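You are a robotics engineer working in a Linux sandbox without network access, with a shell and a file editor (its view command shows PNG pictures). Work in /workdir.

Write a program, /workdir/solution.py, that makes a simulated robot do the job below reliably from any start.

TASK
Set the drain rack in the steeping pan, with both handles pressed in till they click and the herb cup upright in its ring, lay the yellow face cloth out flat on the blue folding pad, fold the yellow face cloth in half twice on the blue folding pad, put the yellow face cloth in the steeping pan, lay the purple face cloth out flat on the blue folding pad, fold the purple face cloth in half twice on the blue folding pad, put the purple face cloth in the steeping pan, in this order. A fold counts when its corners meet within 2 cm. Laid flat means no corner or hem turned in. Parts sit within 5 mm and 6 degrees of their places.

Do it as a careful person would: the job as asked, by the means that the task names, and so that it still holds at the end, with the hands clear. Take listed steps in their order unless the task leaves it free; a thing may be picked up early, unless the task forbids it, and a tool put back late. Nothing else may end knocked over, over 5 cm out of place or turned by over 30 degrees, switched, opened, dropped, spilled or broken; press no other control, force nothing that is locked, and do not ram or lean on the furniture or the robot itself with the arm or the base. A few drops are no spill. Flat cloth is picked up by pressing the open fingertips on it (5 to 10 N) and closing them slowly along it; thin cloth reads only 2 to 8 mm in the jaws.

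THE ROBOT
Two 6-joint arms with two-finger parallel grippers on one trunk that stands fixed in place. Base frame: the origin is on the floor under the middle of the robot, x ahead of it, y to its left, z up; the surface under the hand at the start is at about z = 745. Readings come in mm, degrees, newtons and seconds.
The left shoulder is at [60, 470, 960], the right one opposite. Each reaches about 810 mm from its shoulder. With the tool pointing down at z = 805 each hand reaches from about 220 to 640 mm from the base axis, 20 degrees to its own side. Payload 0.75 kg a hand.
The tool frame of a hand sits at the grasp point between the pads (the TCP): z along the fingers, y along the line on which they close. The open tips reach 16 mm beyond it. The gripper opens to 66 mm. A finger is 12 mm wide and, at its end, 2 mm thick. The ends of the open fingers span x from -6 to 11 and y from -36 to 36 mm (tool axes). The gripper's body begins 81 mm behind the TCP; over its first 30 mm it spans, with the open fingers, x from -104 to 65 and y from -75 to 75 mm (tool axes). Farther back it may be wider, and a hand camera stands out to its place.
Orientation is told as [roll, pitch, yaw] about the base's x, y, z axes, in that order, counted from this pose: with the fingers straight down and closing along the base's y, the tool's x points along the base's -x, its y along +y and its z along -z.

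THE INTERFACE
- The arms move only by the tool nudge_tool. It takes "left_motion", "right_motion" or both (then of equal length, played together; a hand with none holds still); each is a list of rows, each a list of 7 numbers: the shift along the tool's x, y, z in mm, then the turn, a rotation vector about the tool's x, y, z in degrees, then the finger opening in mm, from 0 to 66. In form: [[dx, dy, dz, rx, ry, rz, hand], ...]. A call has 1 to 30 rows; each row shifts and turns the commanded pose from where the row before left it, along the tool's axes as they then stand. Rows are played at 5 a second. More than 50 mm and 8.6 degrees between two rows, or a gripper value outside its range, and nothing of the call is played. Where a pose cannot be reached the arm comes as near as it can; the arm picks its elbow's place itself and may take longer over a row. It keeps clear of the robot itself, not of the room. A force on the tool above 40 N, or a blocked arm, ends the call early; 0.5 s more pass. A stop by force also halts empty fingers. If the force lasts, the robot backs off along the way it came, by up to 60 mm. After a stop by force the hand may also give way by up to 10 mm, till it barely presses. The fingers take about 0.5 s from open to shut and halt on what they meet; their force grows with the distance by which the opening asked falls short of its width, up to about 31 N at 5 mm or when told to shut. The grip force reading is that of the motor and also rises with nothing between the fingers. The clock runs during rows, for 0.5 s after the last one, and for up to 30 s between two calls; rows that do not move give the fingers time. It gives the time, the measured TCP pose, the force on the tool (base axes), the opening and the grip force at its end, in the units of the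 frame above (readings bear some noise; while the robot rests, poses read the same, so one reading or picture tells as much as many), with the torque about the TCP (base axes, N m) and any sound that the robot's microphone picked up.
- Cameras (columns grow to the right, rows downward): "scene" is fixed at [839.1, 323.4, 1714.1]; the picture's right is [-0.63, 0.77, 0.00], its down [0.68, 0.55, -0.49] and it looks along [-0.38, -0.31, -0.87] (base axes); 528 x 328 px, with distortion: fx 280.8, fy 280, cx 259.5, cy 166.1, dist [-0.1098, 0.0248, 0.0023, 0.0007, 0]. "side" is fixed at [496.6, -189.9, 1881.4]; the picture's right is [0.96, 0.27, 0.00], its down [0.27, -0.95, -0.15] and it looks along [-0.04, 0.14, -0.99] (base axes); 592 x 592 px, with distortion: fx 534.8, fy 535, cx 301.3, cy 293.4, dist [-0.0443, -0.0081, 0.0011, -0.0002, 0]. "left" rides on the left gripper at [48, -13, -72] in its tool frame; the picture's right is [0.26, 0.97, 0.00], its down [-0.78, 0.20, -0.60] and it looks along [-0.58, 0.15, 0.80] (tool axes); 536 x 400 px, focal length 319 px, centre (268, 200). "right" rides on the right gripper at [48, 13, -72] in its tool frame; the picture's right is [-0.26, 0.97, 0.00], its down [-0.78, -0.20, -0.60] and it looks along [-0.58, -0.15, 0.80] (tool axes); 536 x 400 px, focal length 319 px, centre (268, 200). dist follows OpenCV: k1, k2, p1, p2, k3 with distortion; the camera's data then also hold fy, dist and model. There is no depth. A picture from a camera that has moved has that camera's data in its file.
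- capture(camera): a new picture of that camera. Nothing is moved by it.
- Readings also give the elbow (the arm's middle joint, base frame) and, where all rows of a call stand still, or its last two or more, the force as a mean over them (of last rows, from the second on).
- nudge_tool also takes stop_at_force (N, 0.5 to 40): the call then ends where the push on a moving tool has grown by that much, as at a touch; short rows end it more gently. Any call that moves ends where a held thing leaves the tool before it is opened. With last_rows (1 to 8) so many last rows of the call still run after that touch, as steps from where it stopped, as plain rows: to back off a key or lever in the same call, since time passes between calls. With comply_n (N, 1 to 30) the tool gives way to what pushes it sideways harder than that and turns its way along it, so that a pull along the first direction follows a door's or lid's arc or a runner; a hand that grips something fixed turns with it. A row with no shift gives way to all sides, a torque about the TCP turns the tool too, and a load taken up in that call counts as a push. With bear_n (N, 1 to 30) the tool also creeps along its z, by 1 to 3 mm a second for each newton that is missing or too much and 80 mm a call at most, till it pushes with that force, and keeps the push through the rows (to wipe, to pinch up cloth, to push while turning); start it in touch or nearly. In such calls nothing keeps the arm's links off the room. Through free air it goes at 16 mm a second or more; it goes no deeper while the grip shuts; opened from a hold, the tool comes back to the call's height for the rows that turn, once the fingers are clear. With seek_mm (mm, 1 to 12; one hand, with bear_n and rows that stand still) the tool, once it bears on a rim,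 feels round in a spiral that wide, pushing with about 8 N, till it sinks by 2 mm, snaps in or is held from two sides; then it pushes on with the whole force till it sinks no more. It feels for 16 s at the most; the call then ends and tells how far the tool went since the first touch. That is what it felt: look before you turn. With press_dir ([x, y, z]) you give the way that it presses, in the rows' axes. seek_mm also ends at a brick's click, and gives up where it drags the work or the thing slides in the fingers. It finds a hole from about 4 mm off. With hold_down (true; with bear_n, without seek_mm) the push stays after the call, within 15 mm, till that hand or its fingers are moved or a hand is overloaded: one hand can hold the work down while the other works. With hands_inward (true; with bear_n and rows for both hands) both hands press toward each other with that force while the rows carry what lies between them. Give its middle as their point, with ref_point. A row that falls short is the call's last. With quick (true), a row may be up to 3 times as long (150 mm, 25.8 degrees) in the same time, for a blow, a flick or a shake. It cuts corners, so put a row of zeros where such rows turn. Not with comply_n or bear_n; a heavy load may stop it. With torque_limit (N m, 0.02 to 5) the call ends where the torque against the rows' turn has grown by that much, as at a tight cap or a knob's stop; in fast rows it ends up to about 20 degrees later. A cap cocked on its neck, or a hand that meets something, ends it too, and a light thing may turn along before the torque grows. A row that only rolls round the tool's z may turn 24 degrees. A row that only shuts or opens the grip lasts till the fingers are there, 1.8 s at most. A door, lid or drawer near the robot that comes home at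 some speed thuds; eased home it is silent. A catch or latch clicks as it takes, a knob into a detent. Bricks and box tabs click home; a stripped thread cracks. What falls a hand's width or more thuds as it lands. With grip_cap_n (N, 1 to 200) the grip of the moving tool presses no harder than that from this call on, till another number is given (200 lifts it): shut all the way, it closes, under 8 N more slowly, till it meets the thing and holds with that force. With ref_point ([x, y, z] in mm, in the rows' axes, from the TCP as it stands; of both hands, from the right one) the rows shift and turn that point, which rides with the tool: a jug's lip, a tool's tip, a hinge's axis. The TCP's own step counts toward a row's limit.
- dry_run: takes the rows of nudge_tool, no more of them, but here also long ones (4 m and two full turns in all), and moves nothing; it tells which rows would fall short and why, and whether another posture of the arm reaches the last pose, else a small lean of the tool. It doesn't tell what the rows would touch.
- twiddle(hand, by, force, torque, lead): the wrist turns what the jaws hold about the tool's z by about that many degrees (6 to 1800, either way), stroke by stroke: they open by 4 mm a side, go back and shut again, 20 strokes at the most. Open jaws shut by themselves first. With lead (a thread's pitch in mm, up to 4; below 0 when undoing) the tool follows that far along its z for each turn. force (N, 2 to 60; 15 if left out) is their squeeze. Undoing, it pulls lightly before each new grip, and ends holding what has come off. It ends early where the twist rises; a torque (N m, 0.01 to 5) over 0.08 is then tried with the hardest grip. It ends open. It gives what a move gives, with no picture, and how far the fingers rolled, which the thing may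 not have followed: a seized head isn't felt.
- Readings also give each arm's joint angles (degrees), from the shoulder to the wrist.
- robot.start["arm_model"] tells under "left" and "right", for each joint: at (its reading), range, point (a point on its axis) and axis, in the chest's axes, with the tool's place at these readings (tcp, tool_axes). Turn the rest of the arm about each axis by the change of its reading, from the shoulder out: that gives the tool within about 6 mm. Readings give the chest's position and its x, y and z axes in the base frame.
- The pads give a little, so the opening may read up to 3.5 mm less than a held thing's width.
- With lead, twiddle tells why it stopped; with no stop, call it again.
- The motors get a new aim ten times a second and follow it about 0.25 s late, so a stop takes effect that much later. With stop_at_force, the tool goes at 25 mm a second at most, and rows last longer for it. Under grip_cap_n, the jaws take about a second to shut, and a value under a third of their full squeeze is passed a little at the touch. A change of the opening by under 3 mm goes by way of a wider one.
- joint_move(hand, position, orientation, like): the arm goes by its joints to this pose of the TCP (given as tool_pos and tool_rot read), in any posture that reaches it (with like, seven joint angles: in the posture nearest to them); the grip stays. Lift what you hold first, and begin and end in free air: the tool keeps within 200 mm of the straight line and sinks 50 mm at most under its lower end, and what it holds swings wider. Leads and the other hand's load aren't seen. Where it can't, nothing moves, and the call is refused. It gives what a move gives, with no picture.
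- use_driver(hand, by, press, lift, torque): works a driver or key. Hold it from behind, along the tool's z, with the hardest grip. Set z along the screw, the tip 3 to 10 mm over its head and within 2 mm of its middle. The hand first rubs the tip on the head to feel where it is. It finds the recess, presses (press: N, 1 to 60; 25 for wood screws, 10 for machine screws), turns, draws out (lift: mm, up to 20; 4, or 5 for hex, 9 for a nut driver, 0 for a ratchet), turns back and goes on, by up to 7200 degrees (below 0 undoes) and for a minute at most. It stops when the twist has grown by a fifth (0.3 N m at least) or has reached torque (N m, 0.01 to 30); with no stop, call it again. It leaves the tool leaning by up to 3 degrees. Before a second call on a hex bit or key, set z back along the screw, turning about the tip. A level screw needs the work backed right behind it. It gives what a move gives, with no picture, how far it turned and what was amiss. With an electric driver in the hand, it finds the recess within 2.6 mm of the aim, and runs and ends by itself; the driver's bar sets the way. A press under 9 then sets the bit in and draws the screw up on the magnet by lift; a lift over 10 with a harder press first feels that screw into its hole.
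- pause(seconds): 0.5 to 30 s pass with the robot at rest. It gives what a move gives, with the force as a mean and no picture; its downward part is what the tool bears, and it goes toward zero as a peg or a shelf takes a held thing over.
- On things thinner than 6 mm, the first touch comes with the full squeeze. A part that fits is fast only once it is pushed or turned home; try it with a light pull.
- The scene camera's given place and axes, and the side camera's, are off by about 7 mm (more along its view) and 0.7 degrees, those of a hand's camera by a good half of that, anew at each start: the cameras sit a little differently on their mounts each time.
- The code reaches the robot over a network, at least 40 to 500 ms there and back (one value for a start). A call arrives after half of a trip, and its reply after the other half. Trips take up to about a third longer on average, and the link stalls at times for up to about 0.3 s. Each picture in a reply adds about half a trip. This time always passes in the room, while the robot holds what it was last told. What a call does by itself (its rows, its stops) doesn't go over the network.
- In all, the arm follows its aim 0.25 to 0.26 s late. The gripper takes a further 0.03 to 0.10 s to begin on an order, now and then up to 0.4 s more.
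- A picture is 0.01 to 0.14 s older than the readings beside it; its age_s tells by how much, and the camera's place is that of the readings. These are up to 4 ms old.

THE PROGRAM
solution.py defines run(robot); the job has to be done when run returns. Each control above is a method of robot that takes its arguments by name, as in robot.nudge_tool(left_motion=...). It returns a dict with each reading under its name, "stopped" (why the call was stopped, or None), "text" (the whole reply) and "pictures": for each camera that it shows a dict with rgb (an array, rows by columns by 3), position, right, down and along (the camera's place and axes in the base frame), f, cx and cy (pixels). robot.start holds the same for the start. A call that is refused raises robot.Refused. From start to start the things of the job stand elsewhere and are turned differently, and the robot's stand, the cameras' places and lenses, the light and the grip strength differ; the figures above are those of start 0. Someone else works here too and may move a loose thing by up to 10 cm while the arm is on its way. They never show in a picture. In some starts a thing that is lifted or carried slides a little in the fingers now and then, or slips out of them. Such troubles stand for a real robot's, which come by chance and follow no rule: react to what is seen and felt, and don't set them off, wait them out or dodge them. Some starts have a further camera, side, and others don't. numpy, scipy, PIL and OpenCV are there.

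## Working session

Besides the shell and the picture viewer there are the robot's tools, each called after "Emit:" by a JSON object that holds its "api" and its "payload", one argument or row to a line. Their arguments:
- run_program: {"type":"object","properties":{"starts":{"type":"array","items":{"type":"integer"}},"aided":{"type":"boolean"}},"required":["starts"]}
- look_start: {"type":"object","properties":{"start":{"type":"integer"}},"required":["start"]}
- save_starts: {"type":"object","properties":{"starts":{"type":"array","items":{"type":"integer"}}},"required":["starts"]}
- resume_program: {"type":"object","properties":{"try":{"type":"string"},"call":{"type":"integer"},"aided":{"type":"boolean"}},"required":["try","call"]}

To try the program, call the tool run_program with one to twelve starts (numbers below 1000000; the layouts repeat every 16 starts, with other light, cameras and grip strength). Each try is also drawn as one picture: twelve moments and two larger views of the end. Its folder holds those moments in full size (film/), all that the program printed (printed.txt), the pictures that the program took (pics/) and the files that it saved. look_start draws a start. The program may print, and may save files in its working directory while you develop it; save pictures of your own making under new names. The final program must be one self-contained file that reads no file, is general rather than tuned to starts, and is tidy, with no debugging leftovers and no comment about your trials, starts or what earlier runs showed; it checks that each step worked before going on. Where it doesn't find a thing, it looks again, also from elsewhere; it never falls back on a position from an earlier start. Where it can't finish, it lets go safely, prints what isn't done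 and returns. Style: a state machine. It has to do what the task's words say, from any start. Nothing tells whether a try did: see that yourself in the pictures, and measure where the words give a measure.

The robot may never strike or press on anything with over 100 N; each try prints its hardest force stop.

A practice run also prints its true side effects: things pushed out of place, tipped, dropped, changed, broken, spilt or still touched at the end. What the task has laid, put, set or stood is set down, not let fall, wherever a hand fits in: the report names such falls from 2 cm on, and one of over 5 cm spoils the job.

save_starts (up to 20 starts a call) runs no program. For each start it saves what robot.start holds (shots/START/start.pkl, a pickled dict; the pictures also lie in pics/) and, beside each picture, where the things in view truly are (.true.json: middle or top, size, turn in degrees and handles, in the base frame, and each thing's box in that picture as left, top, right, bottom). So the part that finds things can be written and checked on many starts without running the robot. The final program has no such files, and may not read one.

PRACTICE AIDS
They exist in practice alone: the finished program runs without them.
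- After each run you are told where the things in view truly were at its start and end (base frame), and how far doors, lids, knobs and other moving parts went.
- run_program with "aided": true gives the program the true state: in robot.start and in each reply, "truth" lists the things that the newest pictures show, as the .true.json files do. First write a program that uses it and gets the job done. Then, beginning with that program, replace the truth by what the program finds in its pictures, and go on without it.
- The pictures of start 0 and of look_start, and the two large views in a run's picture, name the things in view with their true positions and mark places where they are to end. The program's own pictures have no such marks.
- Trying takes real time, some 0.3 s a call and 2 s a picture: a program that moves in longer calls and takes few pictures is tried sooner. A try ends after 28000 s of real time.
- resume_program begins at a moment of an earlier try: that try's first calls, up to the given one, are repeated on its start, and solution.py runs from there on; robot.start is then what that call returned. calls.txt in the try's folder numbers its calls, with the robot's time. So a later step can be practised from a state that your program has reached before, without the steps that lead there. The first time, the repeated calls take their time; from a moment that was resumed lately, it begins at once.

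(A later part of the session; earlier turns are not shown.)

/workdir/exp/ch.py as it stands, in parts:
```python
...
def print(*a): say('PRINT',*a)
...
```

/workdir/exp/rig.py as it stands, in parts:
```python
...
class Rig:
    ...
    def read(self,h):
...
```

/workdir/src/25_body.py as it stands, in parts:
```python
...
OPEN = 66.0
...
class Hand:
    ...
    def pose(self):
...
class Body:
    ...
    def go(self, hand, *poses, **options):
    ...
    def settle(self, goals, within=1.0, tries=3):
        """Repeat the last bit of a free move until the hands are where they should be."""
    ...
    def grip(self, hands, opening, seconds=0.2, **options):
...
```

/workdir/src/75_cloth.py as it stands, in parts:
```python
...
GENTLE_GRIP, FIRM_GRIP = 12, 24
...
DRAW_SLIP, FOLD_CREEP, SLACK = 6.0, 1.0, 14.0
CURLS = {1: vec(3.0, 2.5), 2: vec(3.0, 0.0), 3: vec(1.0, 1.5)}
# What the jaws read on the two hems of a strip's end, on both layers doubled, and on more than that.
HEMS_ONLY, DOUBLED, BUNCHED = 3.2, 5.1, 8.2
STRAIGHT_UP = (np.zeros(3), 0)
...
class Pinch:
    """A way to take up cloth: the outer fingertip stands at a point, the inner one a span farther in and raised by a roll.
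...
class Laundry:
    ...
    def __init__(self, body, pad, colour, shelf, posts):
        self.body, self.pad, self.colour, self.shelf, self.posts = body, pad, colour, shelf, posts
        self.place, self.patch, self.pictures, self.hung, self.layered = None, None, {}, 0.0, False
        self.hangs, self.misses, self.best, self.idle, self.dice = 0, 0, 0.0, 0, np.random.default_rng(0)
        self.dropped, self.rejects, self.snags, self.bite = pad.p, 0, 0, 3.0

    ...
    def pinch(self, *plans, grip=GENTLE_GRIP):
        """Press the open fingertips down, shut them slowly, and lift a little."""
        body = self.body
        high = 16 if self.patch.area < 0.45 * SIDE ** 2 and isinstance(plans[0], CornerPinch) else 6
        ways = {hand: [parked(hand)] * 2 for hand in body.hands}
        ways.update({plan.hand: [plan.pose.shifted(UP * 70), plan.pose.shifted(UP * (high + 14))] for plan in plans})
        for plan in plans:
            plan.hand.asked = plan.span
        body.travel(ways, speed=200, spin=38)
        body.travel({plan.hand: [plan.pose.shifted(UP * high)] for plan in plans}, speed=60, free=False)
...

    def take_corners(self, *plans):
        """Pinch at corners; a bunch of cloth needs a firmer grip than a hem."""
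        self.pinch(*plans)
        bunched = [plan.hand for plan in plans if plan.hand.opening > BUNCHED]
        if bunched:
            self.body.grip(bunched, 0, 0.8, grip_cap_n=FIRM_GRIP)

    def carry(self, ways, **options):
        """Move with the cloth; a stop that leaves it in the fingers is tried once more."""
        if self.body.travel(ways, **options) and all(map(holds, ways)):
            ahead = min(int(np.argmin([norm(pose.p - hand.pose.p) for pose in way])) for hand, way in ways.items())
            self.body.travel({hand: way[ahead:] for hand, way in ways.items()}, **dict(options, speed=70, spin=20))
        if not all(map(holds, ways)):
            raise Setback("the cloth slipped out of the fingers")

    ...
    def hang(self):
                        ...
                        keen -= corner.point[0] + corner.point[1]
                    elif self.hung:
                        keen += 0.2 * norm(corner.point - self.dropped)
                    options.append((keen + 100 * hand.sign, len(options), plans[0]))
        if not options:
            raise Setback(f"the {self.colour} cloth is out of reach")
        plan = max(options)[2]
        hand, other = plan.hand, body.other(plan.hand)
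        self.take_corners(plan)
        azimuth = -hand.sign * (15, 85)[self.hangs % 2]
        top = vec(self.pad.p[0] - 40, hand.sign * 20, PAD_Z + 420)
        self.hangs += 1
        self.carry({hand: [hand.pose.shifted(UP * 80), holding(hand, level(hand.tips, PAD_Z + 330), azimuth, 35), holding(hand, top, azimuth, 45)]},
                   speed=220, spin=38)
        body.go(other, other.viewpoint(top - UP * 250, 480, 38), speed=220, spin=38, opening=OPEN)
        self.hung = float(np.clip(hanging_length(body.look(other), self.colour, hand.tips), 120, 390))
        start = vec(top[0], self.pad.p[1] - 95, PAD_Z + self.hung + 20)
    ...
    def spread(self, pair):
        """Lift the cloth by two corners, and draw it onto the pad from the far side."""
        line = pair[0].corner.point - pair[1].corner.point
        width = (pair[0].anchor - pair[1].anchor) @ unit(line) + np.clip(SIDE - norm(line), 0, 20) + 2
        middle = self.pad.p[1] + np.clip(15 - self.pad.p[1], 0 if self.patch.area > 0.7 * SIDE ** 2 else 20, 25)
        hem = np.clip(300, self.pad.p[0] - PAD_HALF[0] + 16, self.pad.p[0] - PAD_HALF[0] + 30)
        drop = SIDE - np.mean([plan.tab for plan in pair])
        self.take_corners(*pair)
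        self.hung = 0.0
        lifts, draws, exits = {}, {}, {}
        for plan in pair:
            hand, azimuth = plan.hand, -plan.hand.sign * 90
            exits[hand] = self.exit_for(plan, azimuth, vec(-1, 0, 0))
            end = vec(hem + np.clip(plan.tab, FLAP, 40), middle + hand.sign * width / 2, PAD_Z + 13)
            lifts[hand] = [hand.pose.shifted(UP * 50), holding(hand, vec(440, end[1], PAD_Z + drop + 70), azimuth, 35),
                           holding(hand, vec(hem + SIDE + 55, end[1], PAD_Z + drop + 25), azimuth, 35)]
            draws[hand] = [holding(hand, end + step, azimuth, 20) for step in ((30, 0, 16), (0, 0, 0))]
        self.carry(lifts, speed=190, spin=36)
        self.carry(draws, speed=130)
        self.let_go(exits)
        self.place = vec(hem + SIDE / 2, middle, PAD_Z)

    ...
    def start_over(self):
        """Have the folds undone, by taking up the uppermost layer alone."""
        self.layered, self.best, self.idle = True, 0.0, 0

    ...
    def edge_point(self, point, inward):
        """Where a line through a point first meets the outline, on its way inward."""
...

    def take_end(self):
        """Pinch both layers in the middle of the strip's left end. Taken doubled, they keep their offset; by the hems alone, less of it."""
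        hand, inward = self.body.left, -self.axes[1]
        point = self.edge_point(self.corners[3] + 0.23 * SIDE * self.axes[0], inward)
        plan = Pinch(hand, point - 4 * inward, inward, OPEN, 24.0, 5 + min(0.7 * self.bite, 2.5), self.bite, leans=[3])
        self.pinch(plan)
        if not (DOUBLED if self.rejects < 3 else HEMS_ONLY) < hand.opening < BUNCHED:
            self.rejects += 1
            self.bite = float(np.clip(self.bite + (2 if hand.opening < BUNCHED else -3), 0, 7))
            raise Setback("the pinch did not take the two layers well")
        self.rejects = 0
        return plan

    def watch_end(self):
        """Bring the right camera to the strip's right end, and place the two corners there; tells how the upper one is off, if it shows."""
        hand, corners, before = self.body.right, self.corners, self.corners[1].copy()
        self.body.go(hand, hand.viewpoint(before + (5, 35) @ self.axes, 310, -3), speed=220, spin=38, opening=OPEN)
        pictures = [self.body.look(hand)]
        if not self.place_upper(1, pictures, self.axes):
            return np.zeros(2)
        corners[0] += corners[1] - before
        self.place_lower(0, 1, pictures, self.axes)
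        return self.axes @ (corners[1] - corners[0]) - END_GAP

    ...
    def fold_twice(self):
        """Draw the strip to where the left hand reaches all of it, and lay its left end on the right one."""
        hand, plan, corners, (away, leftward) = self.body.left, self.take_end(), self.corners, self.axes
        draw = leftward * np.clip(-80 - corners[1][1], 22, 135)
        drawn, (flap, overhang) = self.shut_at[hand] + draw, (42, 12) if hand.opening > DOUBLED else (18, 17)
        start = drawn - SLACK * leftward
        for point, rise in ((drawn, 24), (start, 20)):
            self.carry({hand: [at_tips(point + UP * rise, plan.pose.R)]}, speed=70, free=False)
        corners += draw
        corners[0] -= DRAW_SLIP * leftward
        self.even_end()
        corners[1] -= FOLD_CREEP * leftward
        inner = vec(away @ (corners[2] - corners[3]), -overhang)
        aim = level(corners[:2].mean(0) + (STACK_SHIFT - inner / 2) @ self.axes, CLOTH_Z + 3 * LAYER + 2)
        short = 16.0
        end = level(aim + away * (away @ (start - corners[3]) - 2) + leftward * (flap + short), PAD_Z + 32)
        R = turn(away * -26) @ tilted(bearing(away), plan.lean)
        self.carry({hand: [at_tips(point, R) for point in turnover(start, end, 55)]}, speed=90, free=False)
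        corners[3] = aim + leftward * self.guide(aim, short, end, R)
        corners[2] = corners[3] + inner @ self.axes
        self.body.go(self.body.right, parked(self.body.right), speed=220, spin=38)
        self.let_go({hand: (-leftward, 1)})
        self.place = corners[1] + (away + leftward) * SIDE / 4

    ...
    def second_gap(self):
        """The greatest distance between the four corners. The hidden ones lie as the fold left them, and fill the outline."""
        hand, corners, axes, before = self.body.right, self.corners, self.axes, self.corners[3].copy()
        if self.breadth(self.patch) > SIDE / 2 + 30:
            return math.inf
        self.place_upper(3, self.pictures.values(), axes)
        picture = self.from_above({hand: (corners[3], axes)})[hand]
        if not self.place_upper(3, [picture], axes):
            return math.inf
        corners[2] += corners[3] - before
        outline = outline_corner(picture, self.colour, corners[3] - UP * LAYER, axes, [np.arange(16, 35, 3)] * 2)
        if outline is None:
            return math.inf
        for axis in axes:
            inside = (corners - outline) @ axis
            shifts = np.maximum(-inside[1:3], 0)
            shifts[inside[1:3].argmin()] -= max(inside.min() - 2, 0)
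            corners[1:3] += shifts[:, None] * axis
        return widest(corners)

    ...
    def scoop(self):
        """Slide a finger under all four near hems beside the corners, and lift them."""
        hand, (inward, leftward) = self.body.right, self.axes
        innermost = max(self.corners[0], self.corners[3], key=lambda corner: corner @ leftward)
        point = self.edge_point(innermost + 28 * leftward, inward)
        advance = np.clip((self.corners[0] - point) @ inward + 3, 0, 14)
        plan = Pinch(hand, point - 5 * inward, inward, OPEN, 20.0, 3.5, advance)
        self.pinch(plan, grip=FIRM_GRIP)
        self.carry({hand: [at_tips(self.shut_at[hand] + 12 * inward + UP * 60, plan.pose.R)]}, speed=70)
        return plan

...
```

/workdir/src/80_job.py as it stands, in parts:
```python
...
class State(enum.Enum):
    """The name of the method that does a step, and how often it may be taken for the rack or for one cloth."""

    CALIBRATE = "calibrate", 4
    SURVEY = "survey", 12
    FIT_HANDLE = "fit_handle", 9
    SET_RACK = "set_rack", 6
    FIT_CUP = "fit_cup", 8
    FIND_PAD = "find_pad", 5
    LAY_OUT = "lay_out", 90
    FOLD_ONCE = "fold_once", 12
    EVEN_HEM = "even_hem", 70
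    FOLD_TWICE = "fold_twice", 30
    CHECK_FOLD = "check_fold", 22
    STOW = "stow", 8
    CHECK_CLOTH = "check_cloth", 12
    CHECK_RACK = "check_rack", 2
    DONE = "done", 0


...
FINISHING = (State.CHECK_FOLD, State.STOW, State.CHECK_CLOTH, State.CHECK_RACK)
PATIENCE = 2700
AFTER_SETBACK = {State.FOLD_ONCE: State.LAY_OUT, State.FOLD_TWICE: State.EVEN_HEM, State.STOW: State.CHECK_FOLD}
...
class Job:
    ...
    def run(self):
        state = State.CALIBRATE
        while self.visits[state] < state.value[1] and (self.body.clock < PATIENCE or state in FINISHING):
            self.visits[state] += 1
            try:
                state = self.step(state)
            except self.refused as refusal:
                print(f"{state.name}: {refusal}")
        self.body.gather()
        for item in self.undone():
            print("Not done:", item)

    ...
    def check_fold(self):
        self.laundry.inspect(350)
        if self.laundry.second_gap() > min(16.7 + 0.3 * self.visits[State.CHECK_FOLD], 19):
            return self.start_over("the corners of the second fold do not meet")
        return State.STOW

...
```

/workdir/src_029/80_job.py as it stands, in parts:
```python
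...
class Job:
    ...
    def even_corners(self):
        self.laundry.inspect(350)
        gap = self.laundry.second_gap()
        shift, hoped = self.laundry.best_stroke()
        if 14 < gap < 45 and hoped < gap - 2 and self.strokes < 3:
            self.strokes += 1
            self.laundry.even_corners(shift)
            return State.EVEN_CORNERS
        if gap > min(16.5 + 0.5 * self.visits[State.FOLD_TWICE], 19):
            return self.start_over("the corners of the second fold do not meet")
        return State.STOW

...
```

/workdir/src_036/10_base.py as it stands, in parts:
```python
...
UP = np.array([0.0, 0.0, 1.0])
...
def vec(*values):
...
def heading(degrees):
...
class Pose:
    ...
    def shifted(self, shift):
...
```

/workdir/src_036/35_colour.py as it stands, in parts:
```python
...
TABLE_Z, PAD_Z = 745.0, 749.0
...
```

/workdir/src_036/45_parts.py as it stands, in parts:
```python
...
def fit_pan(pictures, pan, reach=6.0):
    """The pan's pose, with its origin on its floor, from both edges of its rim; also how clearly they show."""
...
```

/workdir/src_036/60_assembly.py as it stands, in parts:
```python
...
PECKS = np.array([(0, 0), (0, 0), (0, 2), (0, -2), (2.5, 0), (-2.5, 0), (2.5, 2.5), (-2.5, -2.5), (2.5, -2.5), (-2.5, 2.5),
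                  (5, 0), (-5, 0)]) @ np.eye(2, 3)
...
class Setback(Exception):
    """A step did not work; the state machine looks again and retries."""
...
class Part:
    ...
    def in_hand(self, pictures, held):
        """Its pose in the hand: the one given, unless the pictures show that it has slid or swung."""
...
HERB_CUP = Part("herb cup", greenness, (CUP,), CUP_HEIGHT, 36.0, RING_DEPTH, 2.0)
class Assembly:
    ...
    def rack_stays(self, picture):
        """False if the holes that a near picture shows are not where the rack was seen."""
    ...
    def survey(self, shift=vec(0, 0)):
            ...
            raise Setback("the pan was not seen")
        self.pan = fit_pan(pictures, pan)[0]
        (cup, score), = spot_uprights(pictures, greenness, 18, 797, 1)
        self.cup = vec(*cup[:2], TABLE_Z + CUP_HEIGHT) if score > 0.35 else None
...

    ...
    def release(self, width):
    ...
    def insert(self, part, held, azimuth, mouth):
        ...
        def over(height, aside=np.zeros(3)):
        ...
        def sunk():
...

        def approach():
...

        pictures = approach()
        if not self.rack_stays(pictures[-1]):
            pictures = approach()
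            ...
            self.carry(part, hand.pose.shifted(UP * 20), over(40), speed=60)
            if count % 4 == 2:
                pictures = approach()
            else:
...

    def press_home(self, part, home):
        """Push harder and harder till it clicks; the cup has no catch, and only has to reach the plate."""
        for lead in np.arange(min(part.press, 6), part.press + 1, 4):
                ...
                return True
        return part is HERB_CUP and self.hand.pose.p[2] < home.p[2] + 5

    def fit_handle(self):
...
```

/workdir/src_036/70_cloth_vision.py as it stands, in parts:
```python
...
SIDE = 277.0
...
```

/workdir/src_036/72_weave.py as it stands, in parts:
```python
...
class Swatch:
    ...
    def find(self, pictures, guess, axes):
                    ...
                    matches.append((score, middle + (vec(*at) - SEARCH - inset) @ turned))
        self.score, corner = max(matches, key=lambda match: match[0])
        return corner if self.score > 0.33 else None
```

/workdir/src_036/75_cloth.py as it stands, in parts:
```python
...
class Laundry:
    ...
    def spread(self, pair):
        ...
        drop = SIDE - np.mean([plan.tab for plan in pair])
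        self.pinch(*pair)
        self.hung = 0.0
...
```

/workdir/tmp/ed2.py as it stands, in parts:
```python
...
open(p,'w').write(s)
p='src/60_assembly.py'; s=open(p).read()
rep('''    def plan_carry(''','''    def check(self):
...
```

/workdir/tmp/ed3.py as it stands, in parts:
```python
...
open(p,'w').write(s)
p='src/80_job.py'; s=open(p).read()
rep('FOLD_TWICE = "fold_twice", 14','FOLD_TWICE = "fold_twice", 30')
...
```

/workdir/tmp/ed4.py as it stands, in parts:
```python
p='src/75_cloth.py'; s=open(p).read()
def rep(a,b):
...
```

```bash
cd /workdir; cp -r src src_037; cat > tmp/ed5.py <<'E'
def rep(a,b):
    global s
    assert s.count(a)==1,(s.count(a),a); s=s.replace(a,b)
p='src/75_cloth.py'; s=open(p).read()
rep(s[s.index('''
    def take_corners'''):s.index('''
    def carry''')],'''        bunched = [hand for hand in aims if hand.opening > BUNCHED and grip < FIRM_GRIP]
        if bunched:
            body.grip(bunched, 0, 0.8, grip_cap_n=FIRM_GRIP)
''')
rep('self.take_corners(plan)','self.pinch(plan)'); rep('self.take_corners(*pair)','self.pinch(*pair)')
rep('"""Press the open fingertips down, shut them slowly, and lift a little."""','"""Press the open fingertips down, shut them slowly, and lift a little. A bunch of cloth needs a firmer grip than a hem."""')
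rep('''# What the jaws read on the two hems of a strip's end, on both layers doubled, and on more than that.
HEMS_ONLY, DOUBLED, BUNCHED = 3.2, 5.1, 8.2''','''# The least that the jaws read on two hems, on two layers doubled, on four hems, and on a bunch.
TWO_HEMS, DOUBLED, FOUR_HEMS, BUNCHED = 3.2, 5.1, 7.5, 8.2''')
rep('self.dropped, self.rejects, self.snags, self.bite = pad.p, 0, 0, 3.0','''self.dropped, self.shut_at, self.rejects, self.snags = pad.p, {}, 0, 0
        self.corners, self.axes, self.hem_length, self.swatches, self.beside_fold = None, None, SIDE, {}, None''')
rep(s[s.index('    def take_end'):s.index('    def watch_end')],'''    def check_grip(self, hand, least, most):
        """Take a pinch back unless the jaws read between two widths."""
        self.rejects = 0 if least < hand.opening < most else self.rejects + 1
        if self.rejects:
            raise Setback("the pinch did not take the layers well")

    def take_end(self):
        """Pinch both layers in the middle of the strip's left end; taken doubled, they best keep their offset."""
        hand, inward = self.body.left, -self.axes[1]
        point = self.edge_point(self.corners[3] + 0.23 * SIDE * self.axes[0], inward)
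        plan = Pinch(hand, point - 4 * inward, inward, OPEN, 24.0, 6.5, 2.5 + self.rejects % 2, leans=[3])
        self.pinch(plan)
        self.check_grip(hand, TWO_HEMS if self.rejects else DOUBLED, BUNCHED if self.rejects < 2 else 2 * BUNCHED)
        return plan

''')
rep('''        drawn, (flap, overhang) = self.shut_at[hand] + draw, (42, 12) if hand.opening > DOUBLED else (18, 17)
        start = drawn - SLACK * leftward
''','''        flap, overhang, back = (42, 11.5, 2.5) if hand.opening > DOUBLED else (22, 15.5, 5.5)
        drawn = self.shut_at[hand] + draw
        start = drawn - SLACK * leftward
''')
rep('away * (away @ (start - corners[3]) - 2)','away * (away @ (start - corners[3]) - back)')
rep('''        corners[2] += corners[3] - before
        outline''','''        corners[2] += (axes @ (corners[3] - before) * (0.5, 1)) @ axes
        outline''')
rep('''        advance = np.clip((self.corners[0] - point) @ inward + 3, 0, 14)
        plan = Pinch(hand, point - 5 * inward, inward, OPEN, 20.0, 3.5, advance)
        self.pinch(plan, grip=FIRM_GRIP)
''','''        more = min(self.rejects, 2)
        advance = np.clip((self.corners[0] - point) @ inward + 3, 2, 14) + 2.5 * more
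        plan = Pinch(hand, point - 5 * inward, inward, OPEN, 20.0, 3.5 + 1.2 * more, advance)
        self.pinch(plan, grip=FIRM_GRIP)
        self.check_grip(hand, FOUR_HEMS - 0.5 * self.rejects, OPEN)
''')
rep('self.layered, self.best, self.idle = True, 0.0, 0','self.layered, self.best, self.idle, self.rejects = True, 0.0, 0, 0')
open(p,'w').write(s)

p='src/72_weave.py'; s=open(p).read()
rep('self.score, corner = max','score, corner = max'); rep('if self.score > 0.33','if score > 0.33')
open(p,'w').write(s)

p='src/60_assembly.py'; s=open(p).read()
rep(s[s.index('''        pictures = approach()
        if not self.rack_stays'''):s.index('''            if count % 4 == 2''')],'''        def peck(aside):
            """Try one spot. A handle that was jammed may click as it is drawn back; the rack is then set down again."""
            body.heard = ""
            self.carry(part, over(8, aside), speed=60, spin=14)
            body.settle({hand: over(8, aside)})
            body.go(hand, over(-10, aside), speed=18, free=False, ease=False)
            if 1.8 < sunk() < 6:
                body.go(hand, *[over(-11, aside + vec(0, side, 0)) for side in (2, -2, 0)], speed=8, free=False, ease=False)
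            if (sunk() >= 6 or "snap" in body.heard) and self.press_home(part, over(-part.depth, aside)):
                return True
            deepest = hand.pose
            self.carry(part, deepest.shifted(UP * 20), over(40), speed=60)
            if "snap" in body.heard:
                body.go(hand, deepest.shifted(UP * 20), deepest, speed=30, free=False)
            return "snap" in body.heard

        pictures = approach()
        if not self.rack_stays(pictures[-1]):
            pictures = approach()
        for count, aside in enumerate(PECKS, 1):
            held = part.in_hand(pictures, held)
            if peck(aside):
                body.go(hand, hand.pose, free=False)
                return self.release(part.width)
''')
rep('''        return part is HERB_CUP and self.hand.pose.p[2] < home.p[2] + 5
''','''        if part is HERB_CUP:
            return self.hand.pose.p[2] < home.p[2] + 5
        rocking = [home.shifted(3 * heading(angle) - UP * part.press) for angle in range(0, 361, 90)]
        self.body.go(self.hand, *rocking, speed=15, free=False, ease=False)
        return "snap" in self.body.heard
''')
rep('"""Push harder and harder till it clicks; the cup','"""Push harder and harder, at last rocking it, till it clicks; the cup')
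rep('''        self.pan = fit_pan(pictures, pan)[0]
''','''        self.pan, self.in_pan = fit_pan(pictures, pan)[0], self.in_pan and self.rack.p[2] < PAD_Z + 15
''')
open(p,'w').write(s)

p='src/80_job.py'; s=open(p).read()
rep('''        if self.laundry.second_gap() > min(16.7 + 0.3 * self.visits[State.CHECK_FOLD], 19):
            return self.start_over("the corners of the second fold do not meet")
''','''        gap = self.laundry.second_gap()
        if gap > min(17.5 + 0.4 * self.visits[State.CHECK_FOLD], 19.5):
            return self.start_over("the corners of the second fold do not meet")
        print(f"The {self.laundry.colour} cloth is folded twice, with its corners within {gap:.0f} mm")
''')
rep('PATIENCE = 2700','PATIENCE_S = 2400'); rep('< PATIENCE or','< PATIENCE_S or')
rep('FOLD_TWICE = "fold_twice", 30','FOLD_TWICE = "fold_twice", 24')
open(p,'w').write(s)
E
./py tmp/ed5.py; cat src/20_kin.py src/30_rack_vision.py src/35_colour.py src/40_calib.py
```

```text
# ---------------------------------------------------------------- the arm's build

UPPER_ARM, FOREARM, HAND_LENGTH = 305.9, 300.0, 199.7


def arm_frames(shoulder, tool):
    """A point on each of the six joints and its axis, with the elbow up."""
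    wrist = tool.p - HAND_LENGTH * tool.R[:, 2]
    span = min(norm(wrist - shoulder), UPPER_ARM + FOREARM - 0.1)
    out = unit(wrist - shoulder)
    side = unit(np.cross(UP, out))
    along = (UPPER_ARM ** 2 - FOREARM ** 2 + span ** 2) / (2 * span)
    elbow = shoulder + along * out + math.sqrt(max(UPPER_ARM ** 2 - along ** 2, 0)) * np.cross(out, side)
    forearm = unit(wrist - elbow)
    pitch = unit(np.cross(forearm, tool.R[:, 2]))
    return (np.array([shoulder, shoulder, elbow, wrist, wrist, wrist]),
            np.array([UP, side, side, forearm, pitch, tool.R[:, 2]]))


def swung(shoulder, tool, degrees):
    """The tool's pose after each joint has turned by so many degrees."""
    points, axes = arm_frames(shoulder, tool)
    p, R = tool.p, tool.R
    for point, axis, angle in zip(points[::-1], axes[::-1], degrees[::-1]):
        step = turn(axis * angle)
        p, R = point + step @ (p - point), step @ R
    return Pose(p, R)


def joint_steps(shoulder, tool, goal):
    """The joints' turns, in degrees, that lead from a tool pose to one nearby."""
    points, axes = arm_frames(shoulder, tool)
    jacobian = np.vstack([np.cross(axes, tool.p - points).T / HAND_LENGTH, axes.T])
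    gap = np.concatenate([np.degrees(goal.p - tool.p) / HAND_LENGTH, rotvec(goal.R @ tool.R.T)])
    return np.linalg.solve(jacobian.T @ jacobian + 1e-4 * np.eye(6), jacobian.T @ gap)


# An arm's errors: six joint zeros, the foot's shift and tilt, two link lengths, the camera's shift and turn.
ERROR_SPREAD = vec(1, 0.5, 0.6, 2.5, 2, 2, 4, 4, 2.5, 0.4, 0.4, 1, 1, 3, 3, 4, 0.25, 0.25, 0.25)


def true_tool(shoulder, reading, errors):
    """Where the tool truly is when the motors give this reading."""
    points, axes = arm_frames(shoulder, reading)
    tool = swung(shoulder, reading, errors[:6])
    tilt = turn([errors[9], errors[10], 0])
    longer = errors[11] * unit(points[2] - shoulder) + errors[12] * axes[3]
    return Pose(shoulder + errors[6:9] + tilt @ (tool.p + longer - shoulder), tilt @ tool.R)


def true_mount(mount, errors):
    return mount @ Pose(errors[13:16], turn(errors[16:19]))


# ---------------------------------------------------------------- seeing the rack

RACK_HALF = vec(105.0, 145.0)
PLATE_Z = 10.0
HOLE_COUNT = (14, 13)
HOLE_PITCH = vec(13.54, 13.83)
SOCKETS = (vec(0.0, -120.0, 32.0), vec(0.0, 120.0, 32.0))
RING = vec(66.0, -116.0, 22.0)


def sample(image, pixels):
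    """Interpolated image values at pixel positions; NaN outside the image."""
    pixels = np.asarray(pixels, np.float32)
    flat = pixels.reshape(-1, 2)
    count = len(flat)
    flat = np.resize(flat, (count // 1024 * 1024 + 1024, 2)).reshape(-1, 1024, 2)
    values = cv2.remap(np.asarray(image, np.float32), flat, None, cv2.INTER_LINEAR, borderValue=(np.nan,) * 4)
    return values.reshape((-1,) + image.shape[2:])[:count].reshape(pixels.shape[:-1] + image.shape[2:])


def dark_dots(picture):
    """Centres of the small dark spots on bright ground, and that ground's brightness."""
    grey = picture.rgb[..., :2].mean(2).astype(np.float32)
    ground = cv2.morphologyEx(cv2.GaussianBlur(grey, (0, 0), 0.8), cv2.MORPH_CLOSE,
                              cv2.getStructuringElement(cv2.MORPH_ELLIPSE, (25, 25)))
    depth = 1 - grey / np.maximum(ground, 1)
    count, labels, stats, _ = cv2.connectedComponentsWithStats(((depth > 0.3) & (ground > 70)).astype(np.uint8))
    keep = [i for i in range(1, count)
            if 4 <= stats[i, 4] <= 500 and stats[i, 4] > 0.42 * stats[i, 2] * stats[i, 3]]
    if not keep:
        return np.zeros((0, 2)), grey
    centres = ndimage.center_of_mass(np.clip(depth - 0.25, 0, 0.25), labels, keep)
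    return np.array(centres)[:, ::-1], grey


def grow_lattice(flat):
    """Whole-number grid places for those points of a plane that lie on the rack's hole grid."""
    pitch = HOLE_PITCH.mean()
    gaps = np.linalg.norm(flat[:, None] - flat[None], axis=2)
    near = (gaps > 0.6 * pitch) & (gaps < 1.3 * pitch)
    best = (np.zeros(0, int), np.zeros((0, 2)))
    for seed in np.argsort(-(gaps < 2.4 * pitch).sum(1) * (near.sum(1) >= 4))[:40:5]:
        if seed in best[0]:
            continue
        steps = flat[np.argsort(gaps[seed])[1:7]] - flat[seed]
        across = [s for s in steps[1:] if abs(unit(s) @ unit(steps[0])) < 0.5]
        if not across:
            continue
        a, b = steps[0], across[0]
        b = b if a[0] * b[1] - a[1] * b[0] > 0 else -b
        places = (flat - flat[seed]) @ np.linalg.inv(np.array([a, b]))
        for span in (1.5, 2.5, 4.5, 7.5, 14, 14):
            whole = np.round(places)
            fits = (np.abs(places - whole).max(1) < (0.25 if span < 3 else 0.12)) & (np.abs(whole).max(1) < span)
            mapping = cv2.findHomography(flat[fits], whole[fits])[0] if fits.sum() >= 6 else None
            if mapping is None:
                break
            places = cv2.perspectiveTransform(flat[None], mapping)[0]
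        else:
            fits &= (np.abs(whole[:, None] - whole[None, fits]).max(2) == 1).sum(1) >= 3
            if fits.sum() > len(best[0]):
                best = (np.flatnonzero(fits), whole[fits])
    return best


def hole_points(places):
    xy = (places - (np.array(HOLE_COUNT) - 1) / 2) * HOLE_PITCH
    return np.column_stack([xy, np.full(len(xy), PLATE_Z)])


def circle(centre, radius, count=24):
    angles = np.linspace(0, 2 * np.pi, count, endpoint=False)
    return centre + radius * np.column_stack([np.cos(angles), np.sin(angles), np.zeros(count)])


def rectangle(half, z=0.0, step=10.0, corner=0.0):
    """Points along a rectangle's sides, and their outward normals."""
    points, normals = [], []
    for axis in (0, 1):
        along = np.arange(0.5 * step, half[1 - axis] - corner, step)
        for side in (-1, 1):
            for t in np.concatenate([-along[::-1], along]):
                points.append(vec(side * half[0], t, z) if axis == 0 else vec(t, side * half[1], z))
                normals.append(side * np.eye(3)[axis])
    return np.array(points), np.array(normals)


def locate_rack(picture, height, expected=None, trust=5.0):
    """The pose of the rack, standing at about this height, from its holes; None if too few are seen.

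    Where only some holes show, several poses fit them; one near the expected pose gets a start of trust.
    """
    dots, grey = dark_dots(picture)
    if len(dots) < 25:
        return None
    flat = picture.at_height(dots, height + PLATE_Z)[:, :2]
    chosen, places = grow_lattice(flat)
    lined_up = ((places[:, None] == places[None]).sum(1) >= 2).all(1)
    dots, places = dots[chosen[lined_up]], places[lined_up]
    if len(dots) < 25:
        return None
    grey = np.where(picture.rgb.max(2) < 45, np.nan, cv2.GaussianBlur(grey, (0, 0), 0.7))
    rim, outward = rectangle(RACK_HALF, PLATE_Z, corner=12)
    ring_of_places = np.array([(i, j) for i in range(-1, HOLE_COUNT[0] + 1) for j in range(-1, HOLE_COUNT[1] + 1)])
    is_hole = ((ring_of_places >= 0) & (ring_of_places < HOLE_COUNT)).all(1)
    cells = hole_points(ring_of_places)
    ranked = []
    for quarter in range(2):
        turned = places @ np.linalg.matrix_power(np.array([[0, 1], [-1, 0]]), quarter)
        turned = turned - turned.min(0)
        slack = (np.array(HOLE_COUNT) - 1 - turned.max(0)).astype(int)
        if (slack < 0).any():
            continue
        _, r, t = cv2.solvePnP(hole_points(turned), dots, picture.K, picture.dist, flags=cv2.SOLVEPNP_SQPNP)
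        r, t = cv2.solvePnPRefineLM(hole_points(turned), dots, picture.K, picture.dist, r, t)
        base = picture.pose @ Pose(t.ravel(), cv2.Rodrigues(r)[0])
        white = np.nanmedian(sample(grey, picture.project(base.apply(hole_points(turned + 0.5)))))
        for i in range(slack[0] + 1):
            for j in range(slack[1] + 1):
                pose = base @ Pose(-np.append(vec(i, j) * HOLE_PITCH, 0), np.eye(3))

                def shade(points):
                    return sample(grey, picture.project(pose.apply(points))) / white

                holed = np.clip(shade(cells + vec(4.5, 4.5, 0)) - shade(cells), 0, 0.4) - 0.2
                inner, outer = shade(rim - 3 * outward), shade(rim + 4 * outward)
                score = np.nansum(np.where(is_hole, holed, -holed - 0.2)) * 2
                score += np.nansum(np.clip(inner - outer, -0.3, 0.3)) + np.nansum(np.minimum(inner - 0.6, 0))
                if expected is not None:
                    score += trust * math.exp(-(racks_apart(pose, expected).min() / 8) ** 2)
                ranked.append((score, len(ranked), pose))
    return max(ranked)[2] if ranked else None


HALF_TURN = Pose(np.zeros(3), turn(180 * UP))


def turned_like(rack, other):
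    """Of the two poses that the rack's holes allow, the one nearer to another."""
    return rack if rack.R[:, 0] @ other.R[:, 0] > 0 else rack @ HALF_TURN


def racks_apart(rack, other):
    """How far each socket lies from its place in another pose of the rack, seen from above."""
    return np.linalg.norm((turned_like(rack, other).apply(SOCKETS) - other.apply(SOCKETS))[:, :2], axis=1)


def ring_relief(picture, rack):
    """How much shading there is where the rack would have its ring; NaN if that place is hidden."""
    grey = picture.rgb[..., :2].mean(2)
    spots = np.vstack([circle(RING - UP * drop, radius) for radius in (12, 16, 20) for drop in (0, 6)])
    shades = sample(grey, picture.project(rack.apply(spots)))
    if np.isnan(shades).any() or shades.min() < 45:
        return np.nan
    return float(shades.std() / shades.mean())


# ---------------------------------------------------------------- colours and top views

TABLE_Z, PAD_Z = 745.0, 749.0
PAD_HALF = vec(185.0, 190.0)


def tints(rgb):
    """Red over green and blue over green as logarithms, and the brightness."""
    rgb = np.asarray(rgb, np.float32) + 3
    return np.log(rgb[..., 0] / rgb[..., 1]), np.log(rgb[..., 2] / rgb[..., 1]), rgb.max(-1) - 3


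def likeness(rgb, colour):
    """How surely each pixel has the colour: above zero for yes."""
    red, blue, bright = tints(rgb)
    if colour == "yellow":
        margin = np.minimum((-blue - 0.98) / 0.5, (red + 0.08) / 0.2)
    elif colour == "purple":
        margin = np.minimum((blue - 0.25) / 0.25, (red - 0.12) / 0.25)
    elif colour == "blue":
        margin = np.minimum((blue - red - 0.12) / 0.25, np.minimum(-red - 0.1, blue + 0.12) / 0.12)
    else:
        margin = np.minimum((-red - 0.14) / 0.2, (-blue - 0.4) / 0.2)
    return np.clip(np.minimum(margin, (bright - 14) / 10), -1, 1)


class Chart:
    """A grid of level cells over a part of the table; rows go with y and columns with x."""

    def __init__(self, centre, half, step):
        self.step = step
        self.origin = np.asarray(centre[:2], float) - half
        size = (2 * np.ones(2) * half / step).astype(int) + 1
        self.xy = self.origin + step * np.dstack(np.meshgrid(np.arange(size[0]), np.arange(size[1])))

    def points(self, z):
        return np.dstack([self.xy, np.full(self.xy.shape[:2], z)])

    def view(self, picture, z):
        return sample(picture.rgb, picture.project(self.points(z)))

    def cell(self, points):
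        return (np.asarray(points)[..., :2] - self.origin) / self.step

    def place(self, cells):
        return self.origin + self.step * np.asarray(cells, float)


WORKTOP = Chart(vec(545, 0), vec(325, 700), 4.0)


def largest(mask):
    count, labels, stats, _ = cv2.connectedComponentsWithStats(mask.astype(np.uint8))
    return labels == 1 + np.argmax(stats[1:, 4]) if count > 1 else np.zeros(mask.shape, bool)


def disc(radius):
    return cv2.getStructuringElement(cv2.MORPH_ELLIPSE, (2 * int(radius) + 1,) * 2)


def opened(mask, radius):
    return cv2.morphologyEx(mask.astype(np.uint8), cv2.MORPH_OPEN, disc(radius)) > 0


def rough_pad(picture):
    """The middle of the blue patch on the worktop, or None."""
    blue = opened(likeness(np.nan_to_num(WORKTOP.view(picture, PAD_Z)), "blue") > 0.2, 2)
    blue &= WORKTOP.xy[..., 0] > 265
    patch = largest(cv2.dilate(blue.astype(np.uint8), disc(12))) & blue
    if patch.sum() * WORKTOP.step ** 2 < 15000:
        return None
    xy = WORKTOP.xy[patch]
    return np.append(np.percentile(xy, [1, 99], axis=0).mean(0), PAD_Z)


# ---------------------------------------------------------------- calibration

CALIBRATION_VIEWS = ((380, 10, 0, 0), (230, 0, 0, -65), (390, 45, 60, 0), (390, 15, 60, 60), (390, 45, -35, 60), (300, 42, -65, 30))


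def fingertip_pixels(hand, pictures):
    """Where the two open fingertips end in a hand's pictures, or None without a bright ground behind them."""
    bright = np.max([picture.rgb[..., :2].mean(2) for picture in pictures], 0).astype(np.float32)
    tips = []
    for side in (-1, 1):
        u, v = pictures[0].project(FINGER_TIP * (1, side, 1), hand.mount).round().astype(int)
        crop = cv2.resize(bright[v - 45:v + 45, u - 45:u + 45], None, fx=4, fy=4)
        low, high = np.percentile(crop, [8, 90])
        if high < 1.6 * low:
            return None
        rows, columns = np.nonzero(largest(crop < low + 0.3 * (high - low)))
        lead = -0.45 * side * columns - 0.9 * rows
        foremost = lead > lead.max() - 1.5
        tips.append((vec(columns[foremost].mean(), rows[foremost].mean()) + 0.5) / 4 + (u - 45.5, v - 45.5))
    return np.array(tips)


def fit_arms(hands, sights, tips):
    """Both arms' errors that best explain the sights, and the misfit that is left.

    A sight is (hand, picture, rack as seen from the camera, number of the rack's place).
    """
    size = len(ERROR_SPREAD)
    guesses = {}
    for _, picture, seen, place in sights:
        guess = picture.pose @ seen
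        guesses.setdefault(place, Pose(vec(*guess.p[:2], PAD_Z), turn(UP * bearing(guess.R[:, 0]))))
    both_tips = FINGER_TIP * np.array([[1, -1, 1], [1, 1, 1]])
    known = {}

    def racks_seen(hand, errors):
        key = (hand.side, errors.tobytes())
        if key not in known:
            mount = true_mount(hand.mount, errors)
            known[key] = {index: true_tool(hand.shoulder, picture.reading, errors) @ mount @ seen
                          for index, (who, picture, seen, _) in enumerate(sights) if who is hand}
        return known[key]

    def misfits(x):
        errors = dict(zip(hands, x[:2 * size].reshape(2, size)))
        changes = x[2 * size:].reshape(-1, 6)
        racks = {place: guess @ Pose(change[:3], turn(change[3:])) for (place, guess), change in zip(guesses.items(), changes)}
        found = [racks_seen(hand, errors[hand])[index] for index, (hand, *_) in enumerate(sights)]
        wanted = [racks[sight[3]] for sight in sights]
        parts = [np.array([a.p - b.p for a, b in zip(found, wanted)]) / 0.4,
                 rotvec(np.array([a.R @ b.R.T for a, b in zip(found, wanted)])) / 0.1,
                 changes / vec(200, 200, 1.0, 0.5, 0.5, 30)]
        parts += [(sights[0][1].project(both_tips, true_mount(hand.mount, errors[hand])) - pixels) / 1.5
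                  for hand, pixels in tips.items()]
        parts += [errors[hand] / ERROR_SPREAD for hand in hands]
        return np.concatenate([part.ravel() for part in parts])

    start = np.zeros(2 * size + 6 * len(guesses))
    fit = least_squares(misfits, start, method="lm", max_nfev=6 * (len(start) + 1), ftol=1e-3)
    misses = np.linalg.norm(fit.fun[:6 * len(sights)].reshape(2, -1, 3), axis=(0, 2))
    return 2 * fit.cost, dict(zip(hands, fit.x[:2 * size].reshape(2, size))), misses


def calibrate(hands, sights):
    """Set the arms' errors from sights of the rack, which may have been moved once; False if they don't agree."""
    tips = {hand: fingertip_pixels(hand, [picture for who, picture, _ in sights if who is hand]) for hand in hands}
    tips = {hand: pixels for hand, pixels in tips.items() if pixels is not None}
    best = fit_arms(hands, [sight + (0,) for sight in sights], tips)
    if best[0] > 250:
        worst = int(np.argmax(best[2]))
        trials = [[sight + (0,) for index, sight in enumerate(sights) if index != worst]]
        trials += [[sight + (index >= moved,) for index, sight in enumerate(sights)] for moved in range(1, len(sights))]
        for trial in trials:
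            best = min(best, fit_arms(hands, trial, tips), key=lambda fit: fit[0])
            if best[0] < 150:
                break
    if best[0] > 600:
        return False
    for hand in hands:
        hand.errors = best[1][hand]
    for hand, picture, _ in sights:
        picture.tool = true_tool(hand.shoulder, picture.reading, hand.errors)
        picture.pose = picture.tool @ true_mount(hand.mount, hand.errors)
    return True


def parked(hand):
    """A pose high at the hand's own side, clear of the pad and of the cameras' views."""
    point = vec(300, hand.sign * 330, 1060)
    return Pose(point, hand.aim(point, 15))


def gather_sights(body, hand, rack):
    """Look at the rack from several sides; gives the sights and the rack's last pose."""
    sights = []
    for distance, lean, toward, twist in CALIBRATION_VIEWS:
        target = vec(*rack.p[:2], PAD_Z + PLATE_Z)
        body.go(hand, hand.viewpoint(target, distance, lean, -hand.sign * toward, -hand.sign * twist), speed=200, spin=36)
        picture = body.look(hand)
        seen = locate_rack(picture, PAD_Z)
        if seen is not None:
            rack = turned_like(seen, rack)
            sights.append((hand, picture, picture.pose.inverse() @ rack))
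    return sights, rack
```

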